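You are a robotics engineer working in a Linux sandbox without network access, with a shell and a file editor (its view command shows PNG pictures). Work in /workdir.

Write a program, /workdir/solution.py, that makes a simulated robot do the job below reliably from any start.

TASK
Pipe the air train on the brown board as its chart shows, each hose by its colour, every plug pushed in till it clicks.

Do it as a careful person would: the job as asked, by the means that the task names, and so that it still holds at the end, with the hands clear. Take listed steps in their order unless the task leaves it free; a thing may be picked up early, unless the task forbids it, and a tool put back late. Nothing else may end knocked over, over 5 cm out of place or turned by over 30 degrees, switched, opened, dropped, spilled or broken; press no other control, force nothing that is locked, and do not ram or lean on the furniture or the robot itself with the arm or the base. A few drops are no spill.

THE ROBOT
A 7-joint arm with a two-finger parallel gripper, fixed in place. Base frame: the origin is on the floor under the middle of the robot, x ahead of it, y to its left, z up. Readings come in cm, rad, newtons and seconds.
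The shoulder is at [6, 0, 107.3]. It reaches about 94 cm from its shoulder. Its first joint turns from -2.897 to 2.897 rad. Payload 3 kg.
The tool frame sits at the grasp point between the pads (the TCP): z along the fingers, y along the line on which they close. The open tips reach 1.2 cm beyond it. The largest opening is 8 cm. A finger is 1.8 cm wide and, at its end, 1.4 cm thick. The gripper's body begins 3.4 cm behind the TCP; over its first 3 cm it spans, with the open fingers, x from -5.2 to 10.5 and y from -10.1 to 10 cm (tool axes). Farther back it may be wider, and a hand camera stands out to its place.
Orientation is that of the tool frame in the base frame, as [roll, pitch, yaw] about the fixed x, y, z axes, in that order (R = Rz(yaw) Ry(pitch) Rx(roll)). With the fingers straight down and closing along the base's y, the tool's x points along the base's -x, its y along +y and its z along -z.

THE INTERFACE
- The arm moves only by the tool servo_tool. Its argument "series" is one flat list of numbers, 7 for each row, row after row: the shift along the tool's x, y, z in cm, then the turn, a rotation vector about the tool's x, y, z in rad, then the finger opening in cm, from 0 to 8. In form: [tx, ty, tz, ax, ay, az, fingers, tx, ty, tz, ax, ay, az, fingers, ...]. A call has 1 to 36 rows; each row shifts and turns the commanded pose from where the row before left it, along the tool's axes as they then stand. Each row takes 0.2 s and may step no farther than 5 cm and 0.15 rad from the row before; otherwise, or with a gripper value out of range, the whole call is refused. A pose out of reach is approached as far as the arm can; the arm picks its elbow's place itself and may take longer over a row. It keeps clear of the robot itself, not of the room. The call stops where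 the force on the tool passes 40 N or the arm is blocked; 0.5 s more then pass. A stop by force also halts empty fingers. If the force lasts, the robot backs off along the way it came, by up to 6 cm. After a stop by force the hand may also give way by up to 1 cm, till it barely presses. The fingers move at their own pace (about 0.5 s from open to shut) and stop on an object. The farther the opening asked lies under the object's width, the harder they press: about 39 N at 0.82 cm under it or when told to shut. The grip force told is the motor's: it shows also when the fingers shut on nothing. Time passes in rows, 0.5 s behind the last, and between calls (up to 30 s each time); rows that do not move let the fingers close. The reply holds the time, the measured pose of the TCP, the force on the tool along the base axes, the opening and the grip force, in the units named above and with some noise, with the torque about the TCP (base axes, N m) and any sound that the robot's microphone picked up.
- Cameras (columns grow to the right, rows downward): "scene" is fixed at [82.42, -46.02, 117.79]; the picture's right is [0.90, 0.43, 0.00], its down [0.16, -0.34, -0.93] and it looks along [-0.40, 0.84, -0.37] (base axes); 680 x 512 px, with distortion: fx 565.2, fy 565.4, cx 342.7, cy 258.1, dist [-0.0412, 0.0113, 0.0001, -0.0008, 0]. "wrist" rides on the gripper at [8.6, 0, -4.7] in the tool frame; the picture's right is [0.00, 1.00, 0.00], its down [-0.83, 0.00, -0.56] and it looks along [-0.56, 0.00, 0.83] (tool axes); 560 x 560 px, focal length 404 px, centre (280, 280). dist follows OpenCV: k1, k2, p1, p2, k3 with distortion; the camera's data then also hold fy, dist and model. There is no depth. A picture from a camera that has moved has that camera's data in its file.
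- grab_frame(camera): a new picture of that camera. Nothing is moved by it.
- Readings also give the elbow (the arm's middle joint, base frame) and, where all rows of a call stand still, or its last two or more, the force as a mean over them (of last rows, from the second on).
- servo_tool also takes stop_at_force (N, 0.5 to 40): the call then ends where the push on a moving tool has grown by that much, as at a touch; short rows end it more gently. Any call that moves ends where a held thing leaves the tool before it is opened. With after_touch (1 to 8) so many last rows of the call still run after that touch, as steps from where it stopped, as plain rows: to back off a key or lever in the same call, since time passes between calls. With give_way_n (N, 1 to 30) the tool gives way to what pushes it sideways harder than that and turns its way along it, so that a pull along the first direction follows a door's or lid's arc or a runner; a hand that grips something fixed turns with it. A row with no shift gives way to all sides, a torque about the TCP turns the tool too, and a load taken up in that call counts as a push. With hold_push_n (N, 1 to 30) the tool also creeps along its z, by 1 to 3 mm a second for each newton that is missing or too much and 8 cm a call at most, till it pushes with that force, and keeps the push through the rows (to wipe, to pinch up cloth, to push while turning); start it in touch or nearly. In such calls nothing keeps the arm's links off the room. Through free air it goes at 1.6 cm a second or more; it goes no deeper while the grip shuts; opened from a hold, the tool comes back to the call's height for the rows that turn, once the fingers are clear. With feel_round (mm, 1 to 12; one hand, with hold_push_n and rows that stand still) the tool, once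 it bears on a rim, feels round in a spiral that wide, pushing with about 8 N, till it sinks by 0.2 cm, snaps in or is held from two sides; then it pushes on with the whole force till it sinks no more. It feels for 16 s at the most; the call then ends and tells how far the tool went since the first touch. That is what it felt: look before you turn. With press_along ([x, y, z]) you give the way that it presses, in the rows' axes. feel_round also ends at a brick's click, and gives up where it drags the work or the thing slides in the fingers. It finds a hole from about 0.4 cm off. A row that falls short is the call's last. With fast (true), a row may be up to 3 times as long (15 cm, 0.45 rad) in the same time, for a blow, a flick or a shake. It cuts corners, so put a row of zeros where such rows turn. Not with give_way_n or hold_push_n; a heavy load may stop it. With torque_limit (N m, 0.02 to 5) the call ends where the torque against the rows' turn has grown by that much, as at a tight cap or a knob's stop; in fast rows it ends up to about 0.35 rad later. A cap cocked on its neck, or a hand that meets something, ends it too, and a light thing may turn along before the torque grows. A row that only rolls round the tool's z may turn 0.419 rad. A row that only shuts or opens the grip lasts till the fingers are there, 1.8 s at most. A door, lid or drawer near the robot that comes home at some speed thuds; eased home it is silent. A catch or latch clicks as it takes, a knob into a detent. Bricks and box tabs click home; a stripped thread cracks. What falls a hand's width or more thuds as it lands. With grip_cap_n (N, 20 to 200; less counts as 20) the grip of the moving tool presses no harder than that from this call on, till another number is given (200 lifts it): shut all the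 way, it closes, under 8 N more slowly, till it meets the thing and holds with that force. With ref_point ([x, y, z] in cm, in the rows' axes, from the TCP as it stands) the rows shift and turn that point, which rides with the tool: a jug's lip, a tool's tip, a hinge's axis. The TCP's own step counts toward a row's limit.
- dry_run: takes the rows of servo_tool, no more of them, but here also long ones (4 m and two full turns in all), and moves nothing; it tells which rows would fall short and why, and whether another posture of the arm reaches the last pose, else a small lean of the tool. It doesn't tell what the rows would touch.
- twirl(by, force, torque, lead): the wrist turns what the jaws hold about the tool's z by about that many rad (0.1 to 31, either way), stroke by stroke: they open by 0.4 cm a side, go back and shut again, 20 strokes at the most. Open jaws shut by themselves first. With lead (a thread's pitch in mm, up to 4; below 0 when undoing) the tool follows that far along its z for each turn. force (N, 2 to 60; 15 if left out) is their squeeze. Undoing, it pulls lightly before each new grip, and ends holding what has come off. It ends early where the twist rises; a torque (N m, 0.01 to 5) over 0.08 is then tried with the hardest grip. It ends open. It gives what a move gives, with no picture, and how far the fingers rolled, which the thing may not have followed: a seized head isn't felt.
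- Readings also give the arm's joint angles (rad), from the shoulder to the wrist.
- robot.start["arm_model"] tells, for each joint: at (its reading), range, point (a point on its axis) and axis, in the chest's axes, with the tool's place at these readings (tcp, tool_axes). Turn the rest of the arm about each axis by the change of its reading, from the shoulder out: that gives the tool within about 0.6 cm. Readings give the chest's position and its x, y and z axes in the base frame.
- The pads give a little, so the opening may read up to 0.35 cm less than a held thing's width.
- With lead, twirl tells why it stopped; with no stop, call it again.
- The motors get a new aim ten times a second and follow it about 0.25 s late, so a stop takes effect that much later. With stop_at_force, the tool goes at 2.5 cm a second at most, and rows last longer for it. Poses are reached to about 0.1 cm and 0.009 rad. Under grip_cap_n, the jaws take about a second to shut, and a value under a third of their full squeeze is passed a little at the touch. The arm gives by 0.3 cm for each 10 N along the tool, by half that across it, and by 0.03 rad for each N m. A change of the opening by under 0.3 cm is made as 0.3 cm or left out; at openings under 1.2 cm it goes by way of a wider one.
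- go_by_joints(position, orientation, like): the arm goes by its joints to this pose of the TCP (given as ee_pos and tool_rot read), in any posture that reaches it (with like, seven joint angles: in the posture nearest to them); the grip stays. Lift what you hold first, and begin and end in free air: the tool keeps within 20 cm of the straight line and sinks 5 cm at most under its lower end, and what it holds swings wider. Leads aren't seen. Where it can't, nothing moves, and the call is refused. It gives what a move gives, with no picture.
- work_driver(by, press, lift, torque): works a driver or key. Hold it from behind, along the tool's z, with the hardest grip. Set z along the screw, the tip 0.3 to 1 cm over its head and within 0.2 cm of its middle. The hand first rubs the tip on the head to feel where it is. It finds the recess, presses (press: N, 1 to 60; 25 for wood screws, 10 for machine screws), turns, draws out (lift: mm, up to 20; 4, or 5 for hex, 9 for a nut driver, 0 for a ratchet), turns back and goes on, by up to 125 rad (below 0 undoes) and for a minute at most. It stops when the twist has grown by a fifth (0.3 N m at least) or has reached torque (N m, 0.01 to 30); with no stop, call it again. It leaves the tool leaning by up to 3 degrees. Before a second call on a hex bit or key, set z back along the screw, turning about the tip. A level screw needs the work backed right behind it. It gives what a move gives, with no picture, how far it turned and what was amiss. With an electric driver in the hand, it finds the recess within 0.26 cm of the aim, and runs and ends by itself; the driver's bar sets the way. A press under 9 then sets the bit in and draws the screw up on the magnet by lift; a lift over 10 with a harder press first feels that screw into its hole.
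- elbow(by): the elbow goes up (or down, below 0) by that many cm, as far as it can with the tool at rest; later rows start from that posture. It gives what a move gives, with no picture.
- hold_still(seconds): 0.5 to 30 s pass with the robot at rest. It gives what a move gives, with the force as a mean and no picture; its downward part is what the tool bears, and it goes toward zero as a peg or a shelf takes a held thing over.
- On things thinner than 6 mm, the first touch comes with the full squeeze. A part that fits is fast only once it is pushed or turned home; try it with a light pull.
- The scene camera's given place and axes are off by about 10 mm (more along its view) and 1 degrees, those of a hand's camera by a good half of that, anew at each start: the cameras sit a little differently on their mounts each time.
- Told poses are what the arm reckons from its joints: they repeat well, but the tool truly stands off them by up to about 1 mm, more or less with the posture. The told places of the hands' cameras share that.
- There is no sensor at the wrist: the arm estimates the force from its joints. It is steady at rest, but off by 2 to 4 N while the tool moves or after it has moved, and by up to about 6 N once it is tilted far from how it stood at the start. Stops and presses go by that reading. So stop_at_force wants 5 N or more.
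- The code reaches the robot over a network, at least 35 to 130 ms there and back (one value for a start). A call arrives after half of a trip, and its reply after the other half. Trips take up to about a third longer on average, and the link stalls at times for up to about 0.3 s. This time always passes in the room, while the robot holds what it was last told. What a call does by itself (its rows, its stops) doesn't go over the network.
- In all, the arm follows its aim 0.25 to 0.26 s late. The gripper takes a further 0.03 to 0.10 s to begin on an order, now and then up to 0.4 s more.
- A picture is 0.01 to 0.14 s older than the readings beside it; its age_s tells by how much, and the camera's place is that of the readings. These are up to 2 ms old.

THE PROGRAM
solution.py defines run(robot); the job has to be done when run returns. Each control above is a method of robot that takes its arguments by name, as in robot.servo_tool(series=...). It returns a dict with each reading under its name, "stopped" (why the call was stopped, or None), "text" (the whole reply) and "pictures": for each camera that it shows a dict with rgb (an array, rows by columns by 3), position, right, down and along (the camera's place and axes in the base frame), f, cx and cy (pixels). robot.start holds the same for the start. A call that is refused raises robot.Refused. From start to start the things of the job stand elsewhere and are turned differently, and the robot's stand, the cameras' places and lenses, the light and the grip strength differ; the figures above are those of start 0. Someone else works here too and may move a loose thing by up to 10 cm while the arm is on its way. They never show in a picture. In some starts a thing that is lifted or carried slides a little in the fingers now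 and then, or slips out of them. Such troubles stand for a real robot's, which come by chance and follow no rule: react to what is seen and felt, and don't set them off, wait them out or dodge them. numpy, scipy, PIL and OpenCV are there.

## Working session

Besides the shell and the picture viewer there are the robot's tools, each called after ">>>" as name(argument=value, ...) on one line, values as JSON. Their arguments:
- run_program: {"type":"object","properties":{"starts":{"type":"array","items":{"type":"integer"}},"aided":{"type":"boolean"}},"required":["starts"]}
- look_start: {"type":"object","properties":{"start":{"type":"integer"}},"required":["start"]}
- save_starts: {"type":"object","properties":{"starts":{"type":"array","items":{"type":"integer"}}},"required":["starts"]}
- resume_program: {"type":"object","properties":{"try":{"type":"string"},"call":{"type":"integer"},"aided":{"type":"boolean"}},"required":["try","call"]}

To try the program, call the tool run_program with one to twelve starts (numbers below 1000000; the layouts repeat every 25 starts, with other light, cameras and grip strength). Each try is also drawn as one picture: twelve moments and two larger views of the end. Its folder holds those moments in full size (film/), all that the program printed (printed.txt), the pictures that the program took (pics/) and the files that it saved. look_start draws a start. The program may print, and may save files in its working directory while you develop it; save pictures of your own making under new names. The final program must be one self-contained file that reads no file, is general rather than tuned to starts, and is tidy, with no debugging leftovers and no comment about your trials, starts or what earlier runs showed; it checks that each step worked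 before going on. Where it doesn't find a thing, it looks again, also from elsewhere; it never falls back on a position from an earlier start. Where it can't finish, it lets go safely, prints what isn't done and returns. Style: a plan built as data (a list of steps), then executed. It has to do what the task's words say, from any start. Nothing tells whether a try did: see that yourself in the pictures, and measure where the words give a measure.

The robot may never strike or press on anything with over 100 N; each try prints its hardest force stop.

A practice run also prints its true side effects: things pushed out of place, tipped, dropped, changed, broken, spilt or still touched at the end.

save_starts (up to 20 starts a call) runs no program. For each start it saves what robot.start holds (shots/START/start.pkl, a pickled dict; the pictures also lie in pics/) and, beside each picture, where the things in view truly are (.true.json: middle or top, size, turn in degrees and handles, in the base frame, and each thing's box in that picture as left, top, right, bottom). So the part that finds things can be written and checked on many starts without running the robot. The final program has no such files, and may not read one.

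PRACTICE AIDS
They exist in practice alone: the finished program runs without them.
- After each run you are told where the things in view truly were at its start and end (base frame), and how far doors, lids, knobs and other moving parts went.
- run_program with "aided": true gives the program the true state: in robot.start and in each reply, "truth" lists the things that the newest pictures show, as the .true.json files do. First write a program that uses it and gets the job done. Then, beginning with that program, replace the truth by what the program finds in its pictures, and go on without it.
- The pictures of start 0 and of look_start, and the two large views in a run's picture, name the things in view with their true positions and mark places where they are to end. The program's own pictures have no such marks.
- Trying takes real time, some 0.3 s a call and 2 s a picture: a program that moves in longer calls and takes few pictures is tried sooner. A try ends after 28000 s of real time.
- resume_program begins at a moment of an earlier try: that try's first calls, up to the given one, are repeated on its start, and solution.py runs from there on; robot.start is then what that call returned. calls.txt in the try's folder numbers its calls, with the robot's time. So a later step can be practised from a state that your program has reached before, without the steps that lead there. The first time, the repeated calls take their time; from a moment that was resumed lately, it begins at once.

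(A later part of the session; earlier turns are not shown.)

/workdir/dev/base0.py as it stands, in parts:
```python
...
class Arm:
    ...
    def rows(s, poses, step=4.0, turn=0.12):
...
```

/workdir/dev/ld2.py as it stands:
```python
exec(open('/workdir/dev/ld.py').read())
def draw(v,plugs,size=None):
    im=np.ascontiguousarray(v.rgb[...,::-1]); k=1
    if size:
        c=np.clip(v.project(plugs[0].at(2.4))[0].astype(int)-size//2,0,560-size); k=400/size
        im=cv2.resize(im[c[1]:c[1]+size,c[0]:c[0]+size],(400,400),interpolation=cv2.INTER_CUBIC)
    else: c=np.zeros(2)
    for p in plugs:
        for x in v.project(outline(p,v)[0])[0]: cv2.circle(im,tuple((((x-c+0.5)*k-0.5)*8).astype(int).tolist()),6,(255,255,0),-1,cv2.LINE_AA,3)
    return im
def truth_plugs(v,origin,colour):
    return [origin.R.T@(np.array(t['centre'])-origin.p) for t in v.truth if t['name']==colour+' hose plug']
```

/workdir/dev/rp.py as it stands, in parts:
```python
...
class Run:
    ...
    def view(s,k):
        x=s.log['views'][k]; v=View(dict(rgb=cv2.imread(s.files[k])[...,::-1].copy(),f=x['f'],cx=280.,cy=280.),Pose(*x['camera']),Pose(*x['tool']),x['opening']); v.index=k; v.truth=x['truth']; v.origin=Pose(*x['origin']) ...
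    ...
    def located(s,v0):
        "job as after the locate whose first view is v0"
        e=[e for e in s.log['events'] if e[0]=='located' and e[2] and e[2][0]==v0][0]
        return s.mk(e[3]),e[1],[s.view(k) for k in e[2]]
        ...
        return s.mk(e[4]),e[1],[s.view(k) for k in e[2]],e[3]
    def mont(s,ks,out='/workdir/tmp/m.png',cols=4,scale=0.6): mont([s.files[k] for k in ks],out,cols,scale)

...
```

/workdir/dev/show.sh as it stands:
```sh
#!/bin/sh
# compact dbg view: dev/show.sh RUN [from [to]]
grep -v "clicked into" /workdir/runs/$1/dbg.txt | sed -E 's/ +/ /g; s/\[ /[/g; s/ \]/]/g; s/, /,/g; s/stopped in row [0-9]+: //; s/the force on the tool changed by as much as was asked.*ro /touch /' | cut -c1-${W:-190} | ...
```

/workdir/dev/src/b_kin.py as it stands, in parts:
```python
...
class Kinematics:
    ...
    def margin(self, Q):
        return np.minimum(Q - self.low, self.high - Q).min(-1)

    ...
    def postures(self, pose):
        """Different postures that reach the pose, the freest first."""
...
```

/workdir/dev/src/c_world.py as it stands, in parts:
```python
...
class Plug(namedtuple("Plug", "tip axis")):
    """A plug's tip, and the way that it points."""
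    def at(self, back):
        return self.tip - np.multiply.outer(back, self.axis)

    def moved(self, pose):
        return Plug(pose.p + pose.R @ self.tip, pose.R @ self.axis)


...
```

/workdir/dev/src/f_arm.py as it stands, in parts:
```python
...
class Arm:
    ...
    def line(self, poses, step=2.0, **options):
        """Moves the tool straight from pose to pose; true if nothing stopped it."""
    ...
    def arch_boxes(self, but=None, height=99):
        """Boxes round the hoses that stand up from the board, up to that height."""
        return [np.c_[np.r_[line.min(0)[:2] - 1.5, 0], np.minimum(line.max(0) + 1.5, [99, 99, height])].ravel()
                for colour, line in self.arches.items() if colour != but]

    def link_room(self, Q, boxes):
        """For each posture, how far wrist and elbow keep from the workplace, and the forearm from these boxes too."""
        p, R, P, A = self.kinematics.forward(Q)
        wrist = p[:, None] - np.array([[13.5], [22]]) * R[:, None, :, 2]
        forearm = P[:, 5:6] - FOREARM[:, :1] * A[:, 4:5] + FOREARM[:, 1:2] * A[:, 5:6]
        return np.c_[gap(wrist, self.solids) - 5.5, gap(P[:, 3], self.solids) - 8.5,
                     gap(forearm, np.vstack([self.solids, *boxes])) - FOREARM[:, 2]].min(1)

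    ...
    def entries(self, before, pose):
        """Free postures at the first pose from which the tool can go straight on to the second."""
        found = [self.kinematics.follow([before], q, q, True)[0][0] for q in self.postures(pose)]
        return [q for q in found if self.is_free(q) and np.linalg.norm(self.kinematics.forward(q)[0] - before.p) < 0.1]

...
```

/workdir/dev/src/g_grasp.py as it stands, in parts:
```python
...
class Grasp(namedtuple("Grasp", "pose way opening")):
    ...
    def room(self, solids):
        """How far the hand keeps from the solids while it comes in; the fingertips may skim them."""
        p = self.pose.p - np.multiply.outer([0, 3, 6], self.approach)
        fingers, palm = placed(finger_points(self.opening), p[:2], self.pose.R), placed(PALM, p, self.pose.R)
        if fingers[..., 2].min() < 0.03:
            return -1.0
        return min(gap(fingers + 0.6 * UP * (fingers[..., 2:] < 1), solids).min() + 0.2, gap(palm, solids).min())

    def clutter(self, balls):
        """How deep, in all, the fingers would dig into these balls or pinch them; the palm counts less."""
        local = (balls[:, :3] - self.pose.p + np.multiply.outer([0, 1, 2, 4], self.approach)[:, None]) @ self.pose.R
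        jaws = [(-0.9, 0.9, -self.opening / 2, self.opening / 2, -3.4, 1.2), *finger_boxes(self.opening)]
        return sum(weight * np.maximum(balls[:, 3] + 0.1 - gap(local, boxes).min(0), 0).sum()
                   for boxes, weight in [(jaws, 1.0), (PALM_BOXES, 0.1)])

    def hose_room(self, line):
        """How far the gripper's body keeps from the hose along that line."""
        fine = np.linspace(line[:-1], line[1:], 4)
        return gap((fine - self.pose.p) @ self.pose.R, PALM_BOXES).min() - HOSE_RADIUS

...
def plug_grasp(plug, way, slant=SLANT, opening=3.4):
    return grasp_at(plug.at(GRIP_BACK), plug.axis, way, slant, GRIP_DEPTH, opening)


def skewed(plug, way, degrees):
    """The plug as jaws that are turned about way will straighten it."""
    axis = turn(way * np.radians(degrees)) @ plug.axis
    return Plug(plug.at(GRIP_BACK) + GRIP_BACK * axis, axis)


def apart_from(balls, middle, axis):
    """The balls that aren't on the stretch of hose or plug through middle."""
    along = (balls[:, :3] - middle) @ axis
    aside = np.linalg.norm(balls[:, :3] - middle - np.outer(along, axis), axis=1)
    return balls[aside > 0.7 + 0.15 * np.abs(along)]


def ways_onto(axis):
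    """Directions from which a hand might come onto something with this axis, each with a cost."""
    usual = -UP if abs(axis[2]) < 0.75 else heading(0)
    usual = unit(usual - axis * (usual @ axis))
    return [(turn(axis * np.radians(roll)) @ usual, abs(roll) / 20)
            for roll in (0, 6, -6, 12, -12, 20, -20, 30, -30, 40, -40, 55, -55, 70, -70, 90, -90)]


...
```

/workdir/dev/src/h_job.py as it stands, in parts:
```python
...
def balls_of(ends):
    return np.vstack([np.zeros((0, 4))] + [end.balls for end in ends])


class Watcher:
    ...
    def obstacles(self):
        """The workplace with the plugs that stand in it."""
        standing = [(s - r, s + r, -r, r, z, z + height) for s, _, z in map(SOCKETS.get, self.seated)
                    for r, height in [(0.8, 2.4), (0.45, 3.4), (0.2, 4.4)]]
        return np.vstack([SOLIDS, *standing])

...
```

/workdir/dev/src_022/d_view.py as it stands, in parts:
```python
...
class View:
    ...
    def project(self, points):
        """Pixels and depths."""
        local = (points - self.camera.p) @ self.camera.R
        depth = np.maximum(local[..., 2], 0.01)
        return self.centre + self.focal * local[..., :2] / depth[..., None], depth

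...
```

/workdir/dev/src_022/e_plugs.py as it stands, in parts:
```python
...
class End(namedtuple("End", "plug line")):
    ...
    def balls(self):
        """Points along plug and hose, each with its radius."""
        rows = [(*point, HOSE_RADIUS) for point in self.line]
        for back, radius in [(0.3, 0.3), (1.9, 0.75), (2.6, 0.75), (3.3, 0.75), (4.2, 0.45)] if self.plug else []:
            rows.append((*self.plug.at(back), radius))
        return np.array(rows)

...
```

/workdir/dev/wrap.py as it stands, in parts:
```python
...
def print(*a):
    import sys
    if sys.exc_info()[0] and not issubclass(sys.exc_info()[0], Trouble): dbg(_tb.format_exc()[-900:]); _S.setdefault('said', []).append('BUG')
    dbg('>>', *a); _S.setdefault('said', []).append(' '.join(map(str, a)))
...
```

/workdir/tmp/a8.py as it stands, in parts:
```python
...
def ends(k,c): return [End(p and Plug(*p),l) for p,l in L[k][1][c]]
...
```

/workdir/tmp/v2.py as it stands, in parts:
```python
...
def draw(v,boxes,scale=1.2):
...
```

```bash
cd /workdir; cat > tmp/why.py <<'E'
exec(open('/workdir/dev/rp.py').read())
import sys, collections
np.set_printoptions(precision=2,suppress=True,linewidth=200)
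def why(run,v0,show=6):
    R=Run(run); j,c,views=R.located(v0); k=j.arm.kinematics; obstacles=j.obstacles(); balls=balls_of(sum(j.ends.values(),[]))
    for end in j.ends[c]:
        if not end.plug: continue
        around=apart_from(balls,end.plug.at(2.4),end.plug.axis); cnt=collections.Counter(); rows=[]
        for (way,cost),skew,slant,opening in product(ways_onto(end.plug.axis),(0,8,-8,16,-16,24,-24),(45,49,40,54,35,59),(3.4,2.4)):
            if opening<=2.1+0.035*abs(skew): continue
            plug=skewed(end.plug,way,skew); g=plug_grasp(plug,way,np.radians(slant),opening)
            pushes=max(0.0,0.35*(plug.axis[2]<-0.5)-g.hose_room(end.line[:12])); room=g.room(obstacles); cl=g.clutter(around)
            r='push' if pushes>0.45 else 'room' if room<0.2 else 'clutter' if cl>0.5 else 'kin'
            cnt[r]+=1; rows.append((r,cost+abs(skew)/8+abs(slant-45)/6,way,skew,slant,opening,pushes,room,cl,g))
        print(run,v0,c,end.plug.at(2.4),end.plug.axis,dict(cnt))
        for r in sorted([r for r in rows if r[0]=='kin'],key=lambda r:r[1])[:show]:
            g=r[-1]; Q=k.postures(g.pose)
            print('   ',r[2],r[3:6],np.array(r[6:9]),len(Q),len(j.arm.postures(g.pose)),len(j.arm.entries(g.before,g.pose)),[(q.round(2).tolist(),round(float(k.margin(q)),2),round(float(j.arm.link_room(q,j.arm.arch_boxes(height=16))[0]),1)) for q in Q[:2]])
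        if not cnt['kin']:
            for r in sorted([r for r in rows if r[0]=='room'],key=lambda r:-r[7])[:3]: print('    best room',r[2],r[3:6],np.array(r[6:9]))
            for r in sorted([r for r in rows if r[0]=='clutter'],key=lambda r:r[8])[:3]: print('    best clutter',r[2],r[3:6],np.array(r[6:9]))
if __name__=='__main__':
    for a in sys.argv[2:]: why(sys.argv[1],int(a),3)
E
python tmp/why.py 024_start11 24 42 52 62 74 | cut -c1-250
```

```text
024_start11 24 red [30.42 -2.98  5.6 ] [-0.16  0.16 -0.97] {'room': 741, 'push': 279}
    best room [0.03 0.99 0.16] (8, 49, 2.4) [0.27 0.1  0.  ]
    best room [0.03 0.99 0.16] (8, 45, 2.4) [0.   0.09 0.  ]
    best room [0.03 0.99 0.16] (8, 40, 2.4) [0.   0.06 0.  ]
024_start11 42 red [21.28 -3.52  5.53] [ 0.33  0.3  -0.89] {'room': 695, 'push': 290, 'clutter': 35}
    best room [-0.3   0.93  0.21] (0, 49, 3.4) [0.35 0.2  4.21]
    best room [-0.42  0.9   0.15] (0, 49, 3.4) [0.35 0.19 4.11]
    best room [-0.42  0.9   0.15] (8, 49, 2.4) [0.34 0.19 3.57]
    best clutter [-0.42  0.9   0.15] (8, 45, 2.4) [0.   0.23 3.44]
    best clutter [-0.42  0.9   0.15] (8, 45, 3.4) [0.   0.3  4.04]
    best clutter [-0.3   0.93  0.21] (8, 45, 2.4) [0.   0.28 4.12]
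024_start11 52 red [20.76 -3.86  6.03] [ 0.41  0.06 -0.91] {'clutter': 117, 'push': 268, 'room': 635}
    best room [-0.12  0.99  0.01] (16, 49, 3.4) [0.15 0.19 6.71]
    best room [0.16 0.98 0.14] (16, 59, 3.4) [0.33 0.19 6.85]
    best room [0.07 0.99 0.1 ] (-16, 35, 3.4) [0.   0.18 3.96]
    best clutter [0.16 0.98 0.14] (-8, 40, 2.4) [0.   0.33 2.86]
    best clutter [0.16 0.98 0.14] (-8, 45, 2.4) [0.   0.34 3.17]
    best clutter [0.07 0.99 0.1 ] (-8, 35, 2.4) [0.   0.41 3.27]
024_start11 62 red [-0.66 -3.84  3.75] [ 0.3   0.34 -0.89] {'room': 730, 'push': 288, 'kin': 2}
    [-0.21  0.94  0.29] (16, 59, 3.4) [0.3  0.26 0.  ] 1 1 0 [([-0.34, 1.23, 1.12, 2.56, -2.74, 1.03, 1.7], 0.12, 6.7)]
    [-0.21  0.94  0.29] (24, 59, 3.4) [0.   0.33 0.  ] 1 0 0 [([-0.42, 1.31, 1.11, 2.53, -2.79, 0.88, 1.68], 0.07, 6.5)]
024_start11 74 yellow [ 16.39 -14.03   0.84] [-0.95 -0.31 -0.03] {'room': 920, 'push': 81, 'clutter': 19}
    best room [-0.    0.11 -0.99] (16, 54, 3.4) [0.09 0.16 0.88]
    best room [-0.    0.11 -0.99] (8, 40, 3.4) [0.   0.15 0.95]
    best room [-0.    0.11 -0.99] (8, 40, 2.4) [0.   0.15 0.95]
    best clutter [-0.    0.11 -0.99] (24, 49, 3.4) [0.   0.67 0.79]
    best clutter [-0.    0.11 -0.99] (24, 45, 3.4) [0.   0.86 0.81]
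    best clutter [-0.    0.11 -0.99] (16, 45, 3.4) [0.   0.86 0.91]
024_start11 74 yellow [15.67 -9.52  0.86] [-0.95 -0.32 -0.04] {'room': 923, 'push': 97}
    best room [-0.03  0.21 -0.98] (-24, 35, 3.4) [ 0.   -1.    1.45]
    best room [ 0.1  -0.18 -0.98] (0, 45, 3.4) [ 0.   -1.    1.31]
    best room [ 0.1  -0.18 -0.98] (0, 49, 3.4) [ 0.   -1.    1.36]
```

```bash
cd /workdir; cat > tmp/ov.py <<'E'
# python tmp/ov.py RUN V0 [V0...] : views of a locate with the known hoses drawn
exec(open('/workdir/dev/rp.py').read())
import sys
COL={'red':(255,255,0),'yellow':(255,0,0),'green':(255,0,255),'blue':(0,255,255),'black':(255,255,255)}
def over(v,j):
    im=np.ascontiguousarray(v.rgb[...,::-1])
    for c,es in j.ends.items():
        for e in es:
            uv,d=v.project(e.balls[:,:3])
            for x in uv[d>3]:
                if np.abs(x).max()<2000: cv2.circle(im,tuple(np.round(x).astype(int).tolist()),2,COL[c],-1)
    cv2.putText(im,str(v.index),(5,25),0,0.8,(0,0,255),2)
    return cv2.resize(im,(440,440),interpolation=cv2.INTER_AREA)
if __name__=='__main__':
    R=Run(sys.argv[1]); rows=[]
    for a in sys.argv[2:]:
        j,c,views=R.located(int(a)); ims=[over(v,j) for v in views[:3]]; ims+=[ims[0]*0]*(3-len(ims)); rows.append(np.hstack(ims))
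    cv2.imwrite('/workdir/tmp/m.png',np.vstack(rows))
E
python tmp/ov.py 024_start11 24 42 52
```

```text
(no output)
```

View /workdir/tmp/m.png

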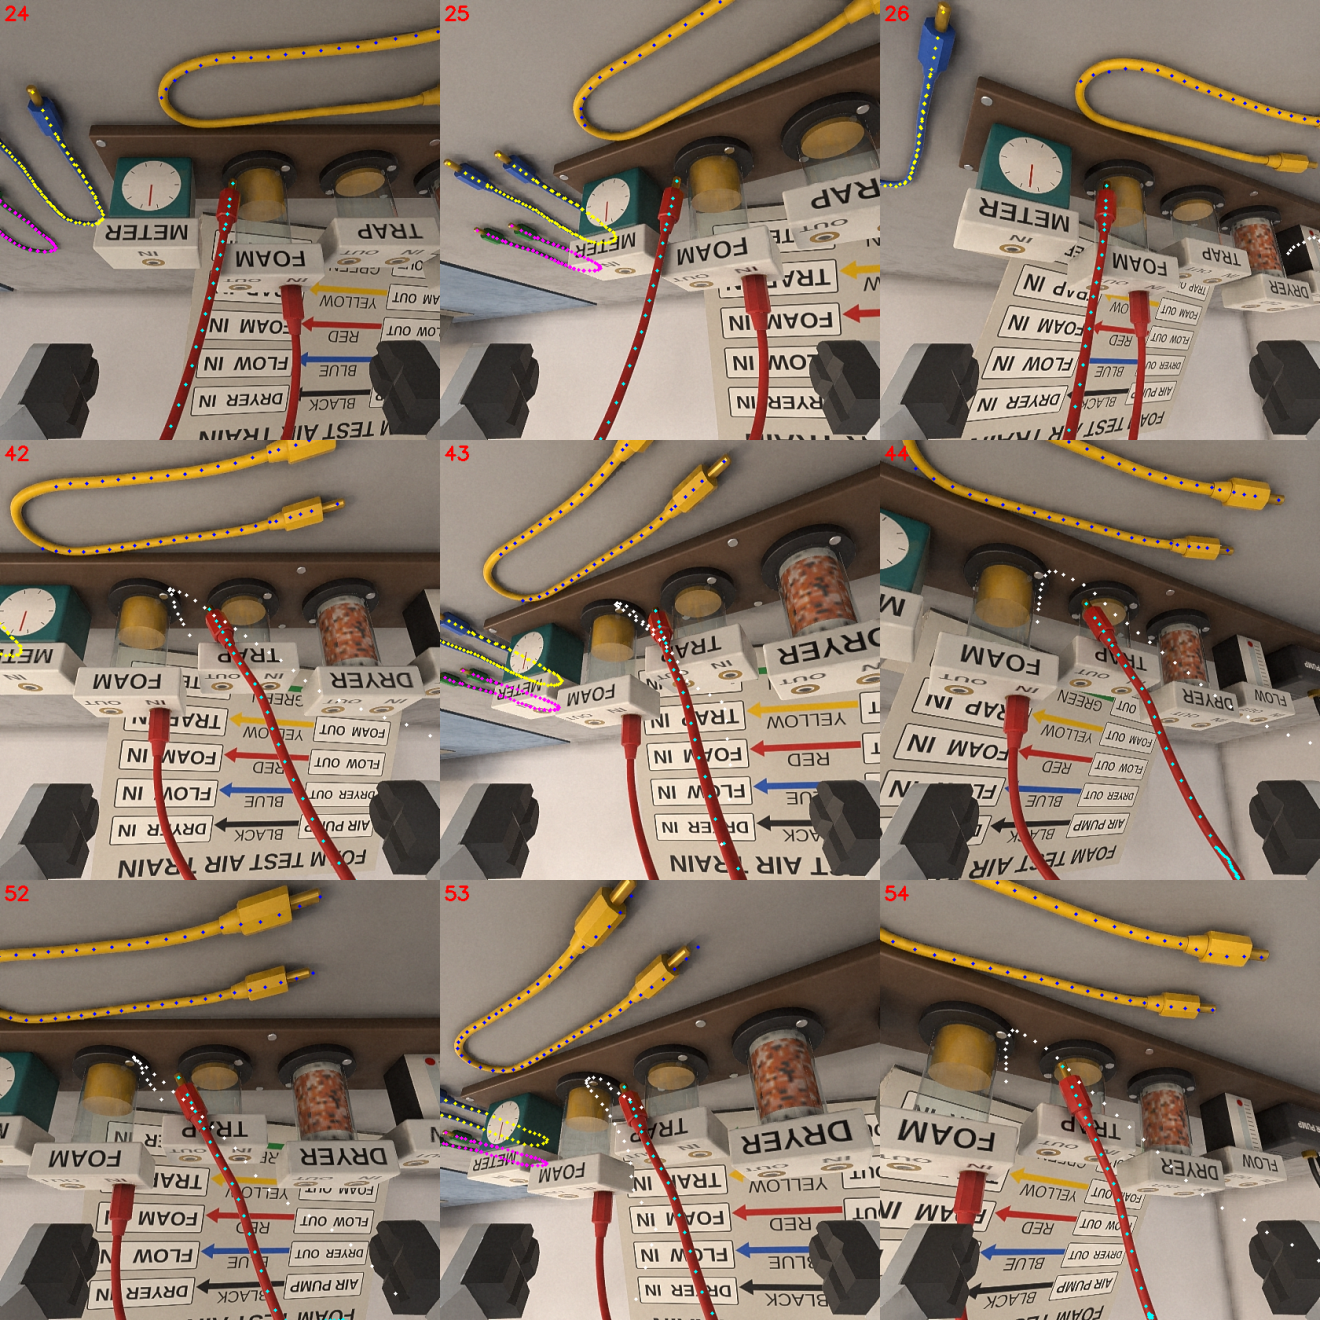

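```bash
cd /workdir; W=170 dev/show.sh 024_start11 | grep -v refused | grep -v '^ ' | sed -n '65,175p' | grep -v 'located\|stopped short\|UNPLUG' | cut -c1-150 | head -70
```

```text
[922 #544 v86] >> pipe the yellow hose: the arm finds no clear way to its next pose
[942 #560 v89] pick [16.4 -14.39 0.85] way [0.01 0.11 -0.99] skew 8 slant 45 3.4 room 0.9 hose 1.07 FOAM OUT 50 [-4.81 0. -4.68] 1s
[980 #582 v92] held [2.26 -0.03 2.59] change [0.63 -0.02 -0.66] th 45.6 w 1.39
[1005 #594 v93] into FOAM OUT depths [0. 0.78 0.74 0.84 0.86 1.52] off [0.14 -0.6]
[1041 #617 v96] ! servo_tool ['heard: pop'] [0.5,-0.7,-2.6] w 1.4
[1056 #624 v96] laid down [47.6 -14.72 6.2]
[1069 #635 v99] pick [42.61 -14.92 0.94] way [0.06 0. -1.] skew 0 slant 45 3.4 room 1.1 hose 1.07 FOAM OUT 50 [-6.82 0. -6.15] 0s
[1116 #665 v103] into FOAM OUT depths [0.47 1.38] off [0.1 0.03]
[1154 #687 v106] ! servo_tool ['heard: pop'] [-0.5,0.5,-1.5] w 1.39
[1170 #694 v106] laid down [47.63 -15.4 6.2]
[1183 #705 v109] pick [42.44 -15.48 0.83] way [0.03 0. -1.] skew 0 slant 45 3.4 room 1.0 hose 0.74 TRAP IN 50 [-6.54 0. -5.9] 0s
[1230 #735 v113] into TRAP IN depths [0.31 1.42] off [0.11 0.05]
[1270 #758 v116] ! servo_tool ['heard: pop'] [-0.9,-0.5,-3.3] w 1.4
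[1286 #766 v116] laid down [47.64 -15.26 6.23]
[1299 #777 v119] pick [40.87 -9.12 1.19] way [0.2 0.13 -0.97] skew 8 slant 45 3.4 room 0.8 hose 1.26 FOAM OUT -50 [7.2 0. -7.48] 1s
[1345 #806 v123] into FOAM OUT depths [0.2 0.89 0.89 1.42] off [-0.05 0.07]
[1347 #807 v123] >> pipe the yellow hose: its second plug stays out of the hand's reach
[1367 #822 v126] pick [34.13 -4.39 4.8] way [0.04 0.95 0.31] skew -16 slant 59 3.4 room 0.9 hose 0.61 TRAP IN 10 2s
[1388 #834 v128] held [0.12 -0.23 4.21] change [-0.94 -0.28 0.93] th 58.7 w 1.39
[1396 #841 v129] held [-1.48 0.24 6.01] change [-1.61 0.47 1.8] th 58.7 w 1.37
[1435 #856 v130] >> pipe the yellow hose: the yellow plug doesn't click in TRAP IN
[1437 #858 v130] into TRAP IN depths [0.63 1.59 1.87 1.69 2.11 2.26 2.64 5.28 8.42 8.02 8.79] off [0.03 -0.52]
[1457 #873 v133] MOVE arc -2 [53.74 3.27 0.78] z [0.03 0.42 -0.91] by [6.16 -13.33 0.] turn 18 top 6 3s
[1496 #897 v137] pick [59.87 -10.45 0.8] way [0.1 0.03 -0.99] skew 0 slant 45 3.4 room 0.9 hose 0.86 METER IN -20 [5.34 0. -6.11] 0s
[1538 #926 v141] into METER IN depths [0.49 1.45] off [-0.03 0.05]
[1552 #938 v144] pick [41.91 -0.46 4.86] way [-0.62 0.77 0.18] skew 0 slant 45 2.4 room 0.2 hose 0.36 TRAP OUT -30 2s
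[1576 #954 v146] other posture [0.93 -0.14 -0.56 2.78 -1.2 0.63 -3.05] [0.87 -0.06 -0.5 2.68 -0.84 0.72 -3.]
[1576 #954 v146] ! go_by_joints [] the force on the tool passed its limit at 52 N (the readings are from after the stop); the commanded pose is n [12.
[1578 #954 v146] >> pipe the green hose: a move ended early (the force on the tool passed its limit at 52 N (the readings are from after the stop); th
[1594 #967 v147] other posture [0.97 -0. -0.61 2.64 1.71 0.13 -1.81] [0.05 -0. 0.3 2.64 1.69 0.14 -1.8]
[1626 #987 v149] ! servo_tool ['heard: pop'] [-0.8,-0.4,-2.3] w 1.41
[1639 #994 v149] ! servo_tool [] touch [1.0,1.3,0.2] w 1.39
[1642 #996 v149] ! servo_tool ['heard: thud'] [1.4,1.2,-0.9] w 2.59
[1644 #996 v149] laid down [17.46 -14.91 6.32]
[1752 #1078 v170] >> pipe the green hose: the green hose is not to be seen
[1840 #1142 v188] >> pipe the green hose: the green hose is not to be seen
[1929 #1208 v206] >> pipe the green hose: the green hose is not to be seen
[2019 #1274 v224] >> pipe the green hose: the green hose is not to be seen
[2031 #1284 v227] pick [47.35 -7.96 0.77] way [-0.1 0.02 -0.99] skew 24 slant 40 3.4 room 0.2 hose 1.85 DRYER OUT 50 [-6.3 0. -6.65] 1s
[2046 #1294 v229] held [2.13 -0.26 3.39] change [0.32 -0.27 0.27] th 40.1 w 1.39
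[2073 #1313 v231] into DRYER OUT depths [0.48 1.48] off [0.1 0.1]
[2106 #1336 v234] pick [6.63 -3.68 6.42] way [0.02 1. -0.08] skew 0 slant 45 3.4 room 0.6 hose 0.55 FLOW IN -10 0s
[2140 #1361 v238] held [0.58 -0.01 3.94] change [-1.28 0.03 0.91] th 45.7 w 1.47
[2211 #1377 v238] >> pipe the blue hose: the blue plug doesn't click in FLOW IN
[2222 #1384 v238] into FLOW IN depths [0.06 0.07 1.08 1.1 1.13 1.18 1.06 1.13 1.1 1.27 0.93 1.33 0.86 4.43] off [7.57 -1.11]
[2248 #1402 v241] pick [6.8 -3.44 7.14] way [0.06 0.98 -0.18] skew 0 slant 40 3.4 room 0.2 hose 1.22 FLOW IN -10 2s
[2266 #1413 v242] ! servo_tool [] touch [-0.3,0.0,-1.4] w 3.42
[2271 #1417 v243] ! servo_tool [] the held thing left the tool; the commanded pose is now the measured one [-1.1,-0.1,0.0] w 0.0
[2279 #1424 v244] >> pipe the blue hose: the blue plug doesn't sit right in the fingers
[2362 #1474 v253] ! servo_tool ['heard: pop'] [-1.7,-1.1,-2.3] w 1.4
[2369 #1477 v253] ! go_by_joints [] the held thing left the tool; the commanded pose is now the measured one [0.4,0.5,-2.6] w 0.0
[2371 #1478 v253] ! servo_tool ['heard: thud,thud,thud'] [0.5,0.8,-1.1] w 0.0
[2381 #1480 v253] laid down [45.02 -14.24 7.77]
[2446 #1534 v268] >> pipe the blue hose: the blue hose is not to be seen
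[2514 #1589 v283] >> pipe the blue hose: the blue hose is not to be seen
[2582 #1644 v298] >> pipe the blue hose: the blue hose is not to be seen
[2626 #1675 v307] MOVE arc 3 [5.86 -10.27 20.72] z [0.57 -0.18 -0.8] by [-8.43 -4.83 -19.54] turn 17 top 25 1s
[2641 #1681 v308] >> pipe the black hose: the black hose is no longer where it was
[2685 #1712 v317] pick [-30.07 -8.93 0.78] way [0. -0.01 -1.] skew 0 slant 45 3.4 room 0.9 hose 0.46 DRYER IN 30 0s
[2725 #1739 v321] into DRYER IN depths [0.47 1.41] off [0.05 0.07]
[2758 #1764 v327] pick [9.98 -5.49 2.8] way [0.05 0.99 -0.16] skew 0 slant 40 3.4 room 0.8 hose 0.72 FOAM IN -40 0s
[2768 #1770 v327] other posture [0.5 -0.01 0.06 2.66 1.13 1.1 -1.16] [0.12 -0.01 0.44 2.65 1.13 1.1 -1.16]
[2794 #1788 v329] ! go_by_joints [] the force on the tool passed its limit at 50 N (the readings are from after the stop); the commanded pose is n [7.
[2795 #1788 v329] >> check the red hose: a move ended early (the force on the tool passed its limit at 50 N (the readings are from after the stop); th
[2808 #1797 v329] ! servo_tool [] touch [-2.2,-0.9,-0.6] w 1.41
[2870 #1836 v335] ! servo_tool [] touch [-3.1,-3.9,0.0] w 2.13
[2872 #1837 v335] ! servo_tool [] touch [-2.0,-1.2,-1.4] w 2.13
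[2927 #1876 v344] pick [16.83 -17.92 1.41] way [-0.46 0.16 -0.87] skew 0 slant 40 3.4 room 1.2 hose 0.01 FOAM IN -40 1s
[2981 #1911 v348] into FOAM IN depths [0.51 1.48] off [-0.05 0.01]
[2990 #1919 v348] ! go_by_joints ['heard: pop'] [-0.1,0.7,0.0] w 7.99
```

```bash
cd /workdir; cat > tmp/h1.py <<'E'
exec(open('/workdir/dev/rp.py').read())
np.set_printoptions(precision=2,suppress=True,linewidth=200)
R=Run('024_start11')
E=[e for e in R.log['events'] if e[0]=='held']
print([t for t in R.view(23).truth if 'red' in t['name']])
ims=[]
for e in E:
    if e[2] in (21,22,23,92,127,128,129,235,236,237,241,242):
        v=R.view(e[2]); h=Plug(*e[4]); tr=[(x-v.tool.p)@v.tool.R for x in truth_plugs(v,v.origin,e[1])]; tr=min(tr,key=np.linalg.norm)
        print(e[2],e[1],'w',v.opening,'exp',Plug(*e[3]).at(2.4),'held',h.at(2.4),'true',tr)
        im=draw(v,[h.moved(v.tool)],220); cv2.putText(im,str(e[2]),(5,25),0,0.8,(0,0,255),2); ims.append(cv2.resize(im,(330,330)))
cv2.imwrite('/workdir/tmp/m.png',np.vstack([np.hstack(ims[i:i+4]) for i in (0,4,8)]))
E
python tmp/h1.py
```

```text
[{'name': 'red air hose', 'centre': [51.7, 22.5, 95.4], 'corners': [[52.7, 17.5, 99.4], [52.7, 17.5, 100.5], [50.6, 28.7, 93.2], [50.4, 28.8, 91.1]], 'top_z': 102.7}, {'name': 'red hose plug', 'centre': [50.6, 22.6, 81.6], 'size': [1.5, 1.5, 4.8], 'yaw': 9.0, 'tilt': 11, 'foot_top_z': [79.1, 84.1]}, {'name': 'red hose plug', 'centre': [50.4, 28.7, 88.8], 'size': [1.5, 1.5, 4.8], 'yaw': 8.0, 'tilt': 1, 'foot_top_z': [86.4, 91.2]}]
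21 red w 1.4 exp [-0.2   0.11  1.49] held [-0.12  0.01  1.56] true [ 0.02 -0.09  1.29]
22 red w 1.4 exp [-0.12  0.01  1.56] held [ 0.4  -0.05  0.97] true [0.03 0.13 1.36]
23 red w 1.4 exp [ 0.4  -0.05  0.97] held [ 0.4  -0.05  0.97] true [-0.01  0.06  1.37]
92 yellow w 1.39 exp [ 0.58 -0.08  0.88] held [ 0.58 -0.03  0.88] true [ 0.06 -0.09  1.4 ]
127 yellow w 1.39 exp [-0.18  0.06  1.22] held [-1.12 -0.19  2.16] true [0.5  0.13 2.26]
128 yellow w 1.37 exp [-1.12 -0.19  2.16] held [-2.72  0.03  3.97] true [0.46 0.15 2.22]
129 yellow w 1.37 exp [-2.72  0.03  3.97] held [-2.72  0.13  3.95] true [0.48 0.15 2.26]
235 blue w 1.48 exp [0.13 0.02 1.26] held [ 0.13 -0.03  1.27] true [ 0.11 -0.05  1.39]
236 blue w 1.47 exp [ 0.13 -0.03  1.27] held [ 0.18 -0.02  1.32] true [0.15 0.06 1.35]
237 blue w 1.47 exp [ 0.18 -0.02  1.32] held [-1.09 -0.04  2.22] true [0.15 0.01 1.31]
242 blue w 1.43 exp [-0.01 -0.04  1.64] held [-0.02 -0.07  1.64] true [-0.07 -0.01  1.81]Traceback (most recent call last):
  File "/workdir/tmp/h1.py", line 12, in <module>
    cv2.imwrite('/workdir/tmp/m.png',np.vstack([np.hstack(ims[i:i+4]) for i in (0,4,8)]))
                                     ~~~~~~~~~^^^^^^^^^^^^^^^^^^^^^^^^^^^^^^^^^^^^^^^^^^
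    return _nx.concatenate(arrs, 0, dtype=dtype, casting=casting)
           ~~~~~~~~~~~~~~~^^^^^^^^^^^^^^^^^^^^^^^^^^^^^^^^^^^^^^^
ValueError: all the input array dimensions except for the concatenation axis must match exactly, but along dimension 1, the array at index 0 has size 1320 and the array at index 2 has size 990
```

View /workdir/tmp/m.png

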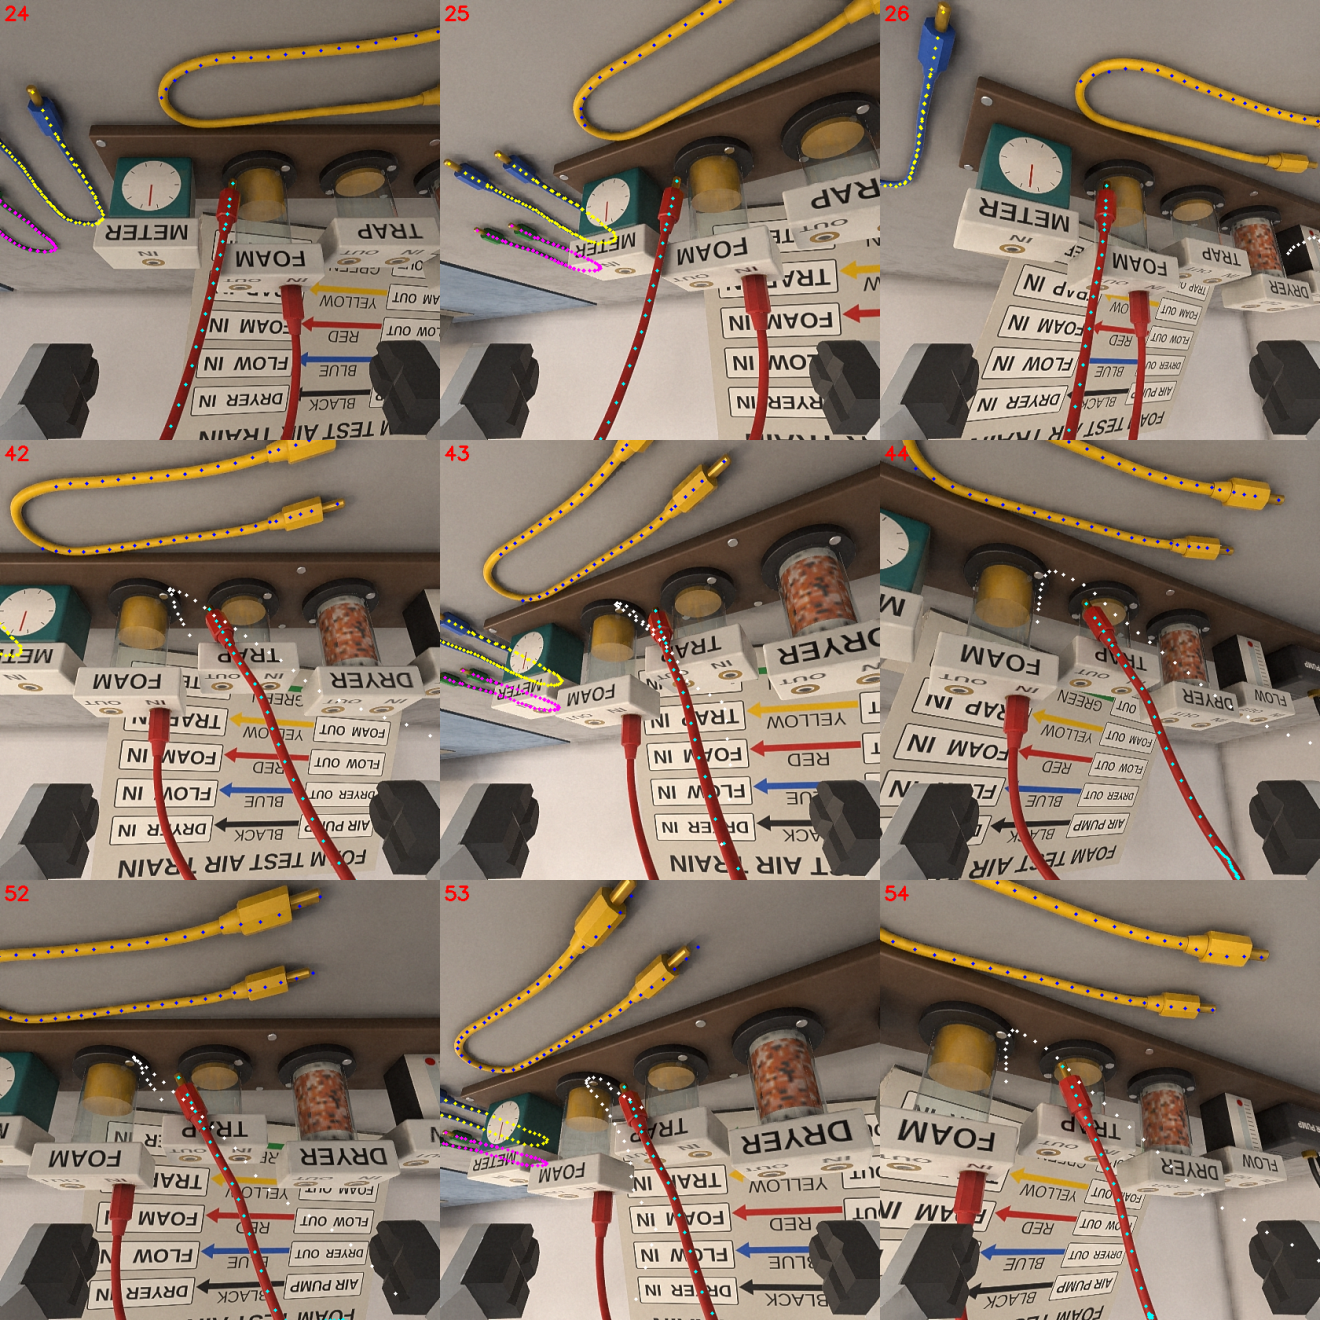

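```bash
cd /workdir; sed -i 's/^cv2.imwrite.*/ims+=[ims[0]*0]; cv2.imwrite("\/workdir\/tmp\/m.png",np.vstack([np.hstack(ims[i:i+4]) for i in (0,4,8)]))/' tmp/h1.py; python tmp/h1.py >/dev/null
```

```text
(no output)
```

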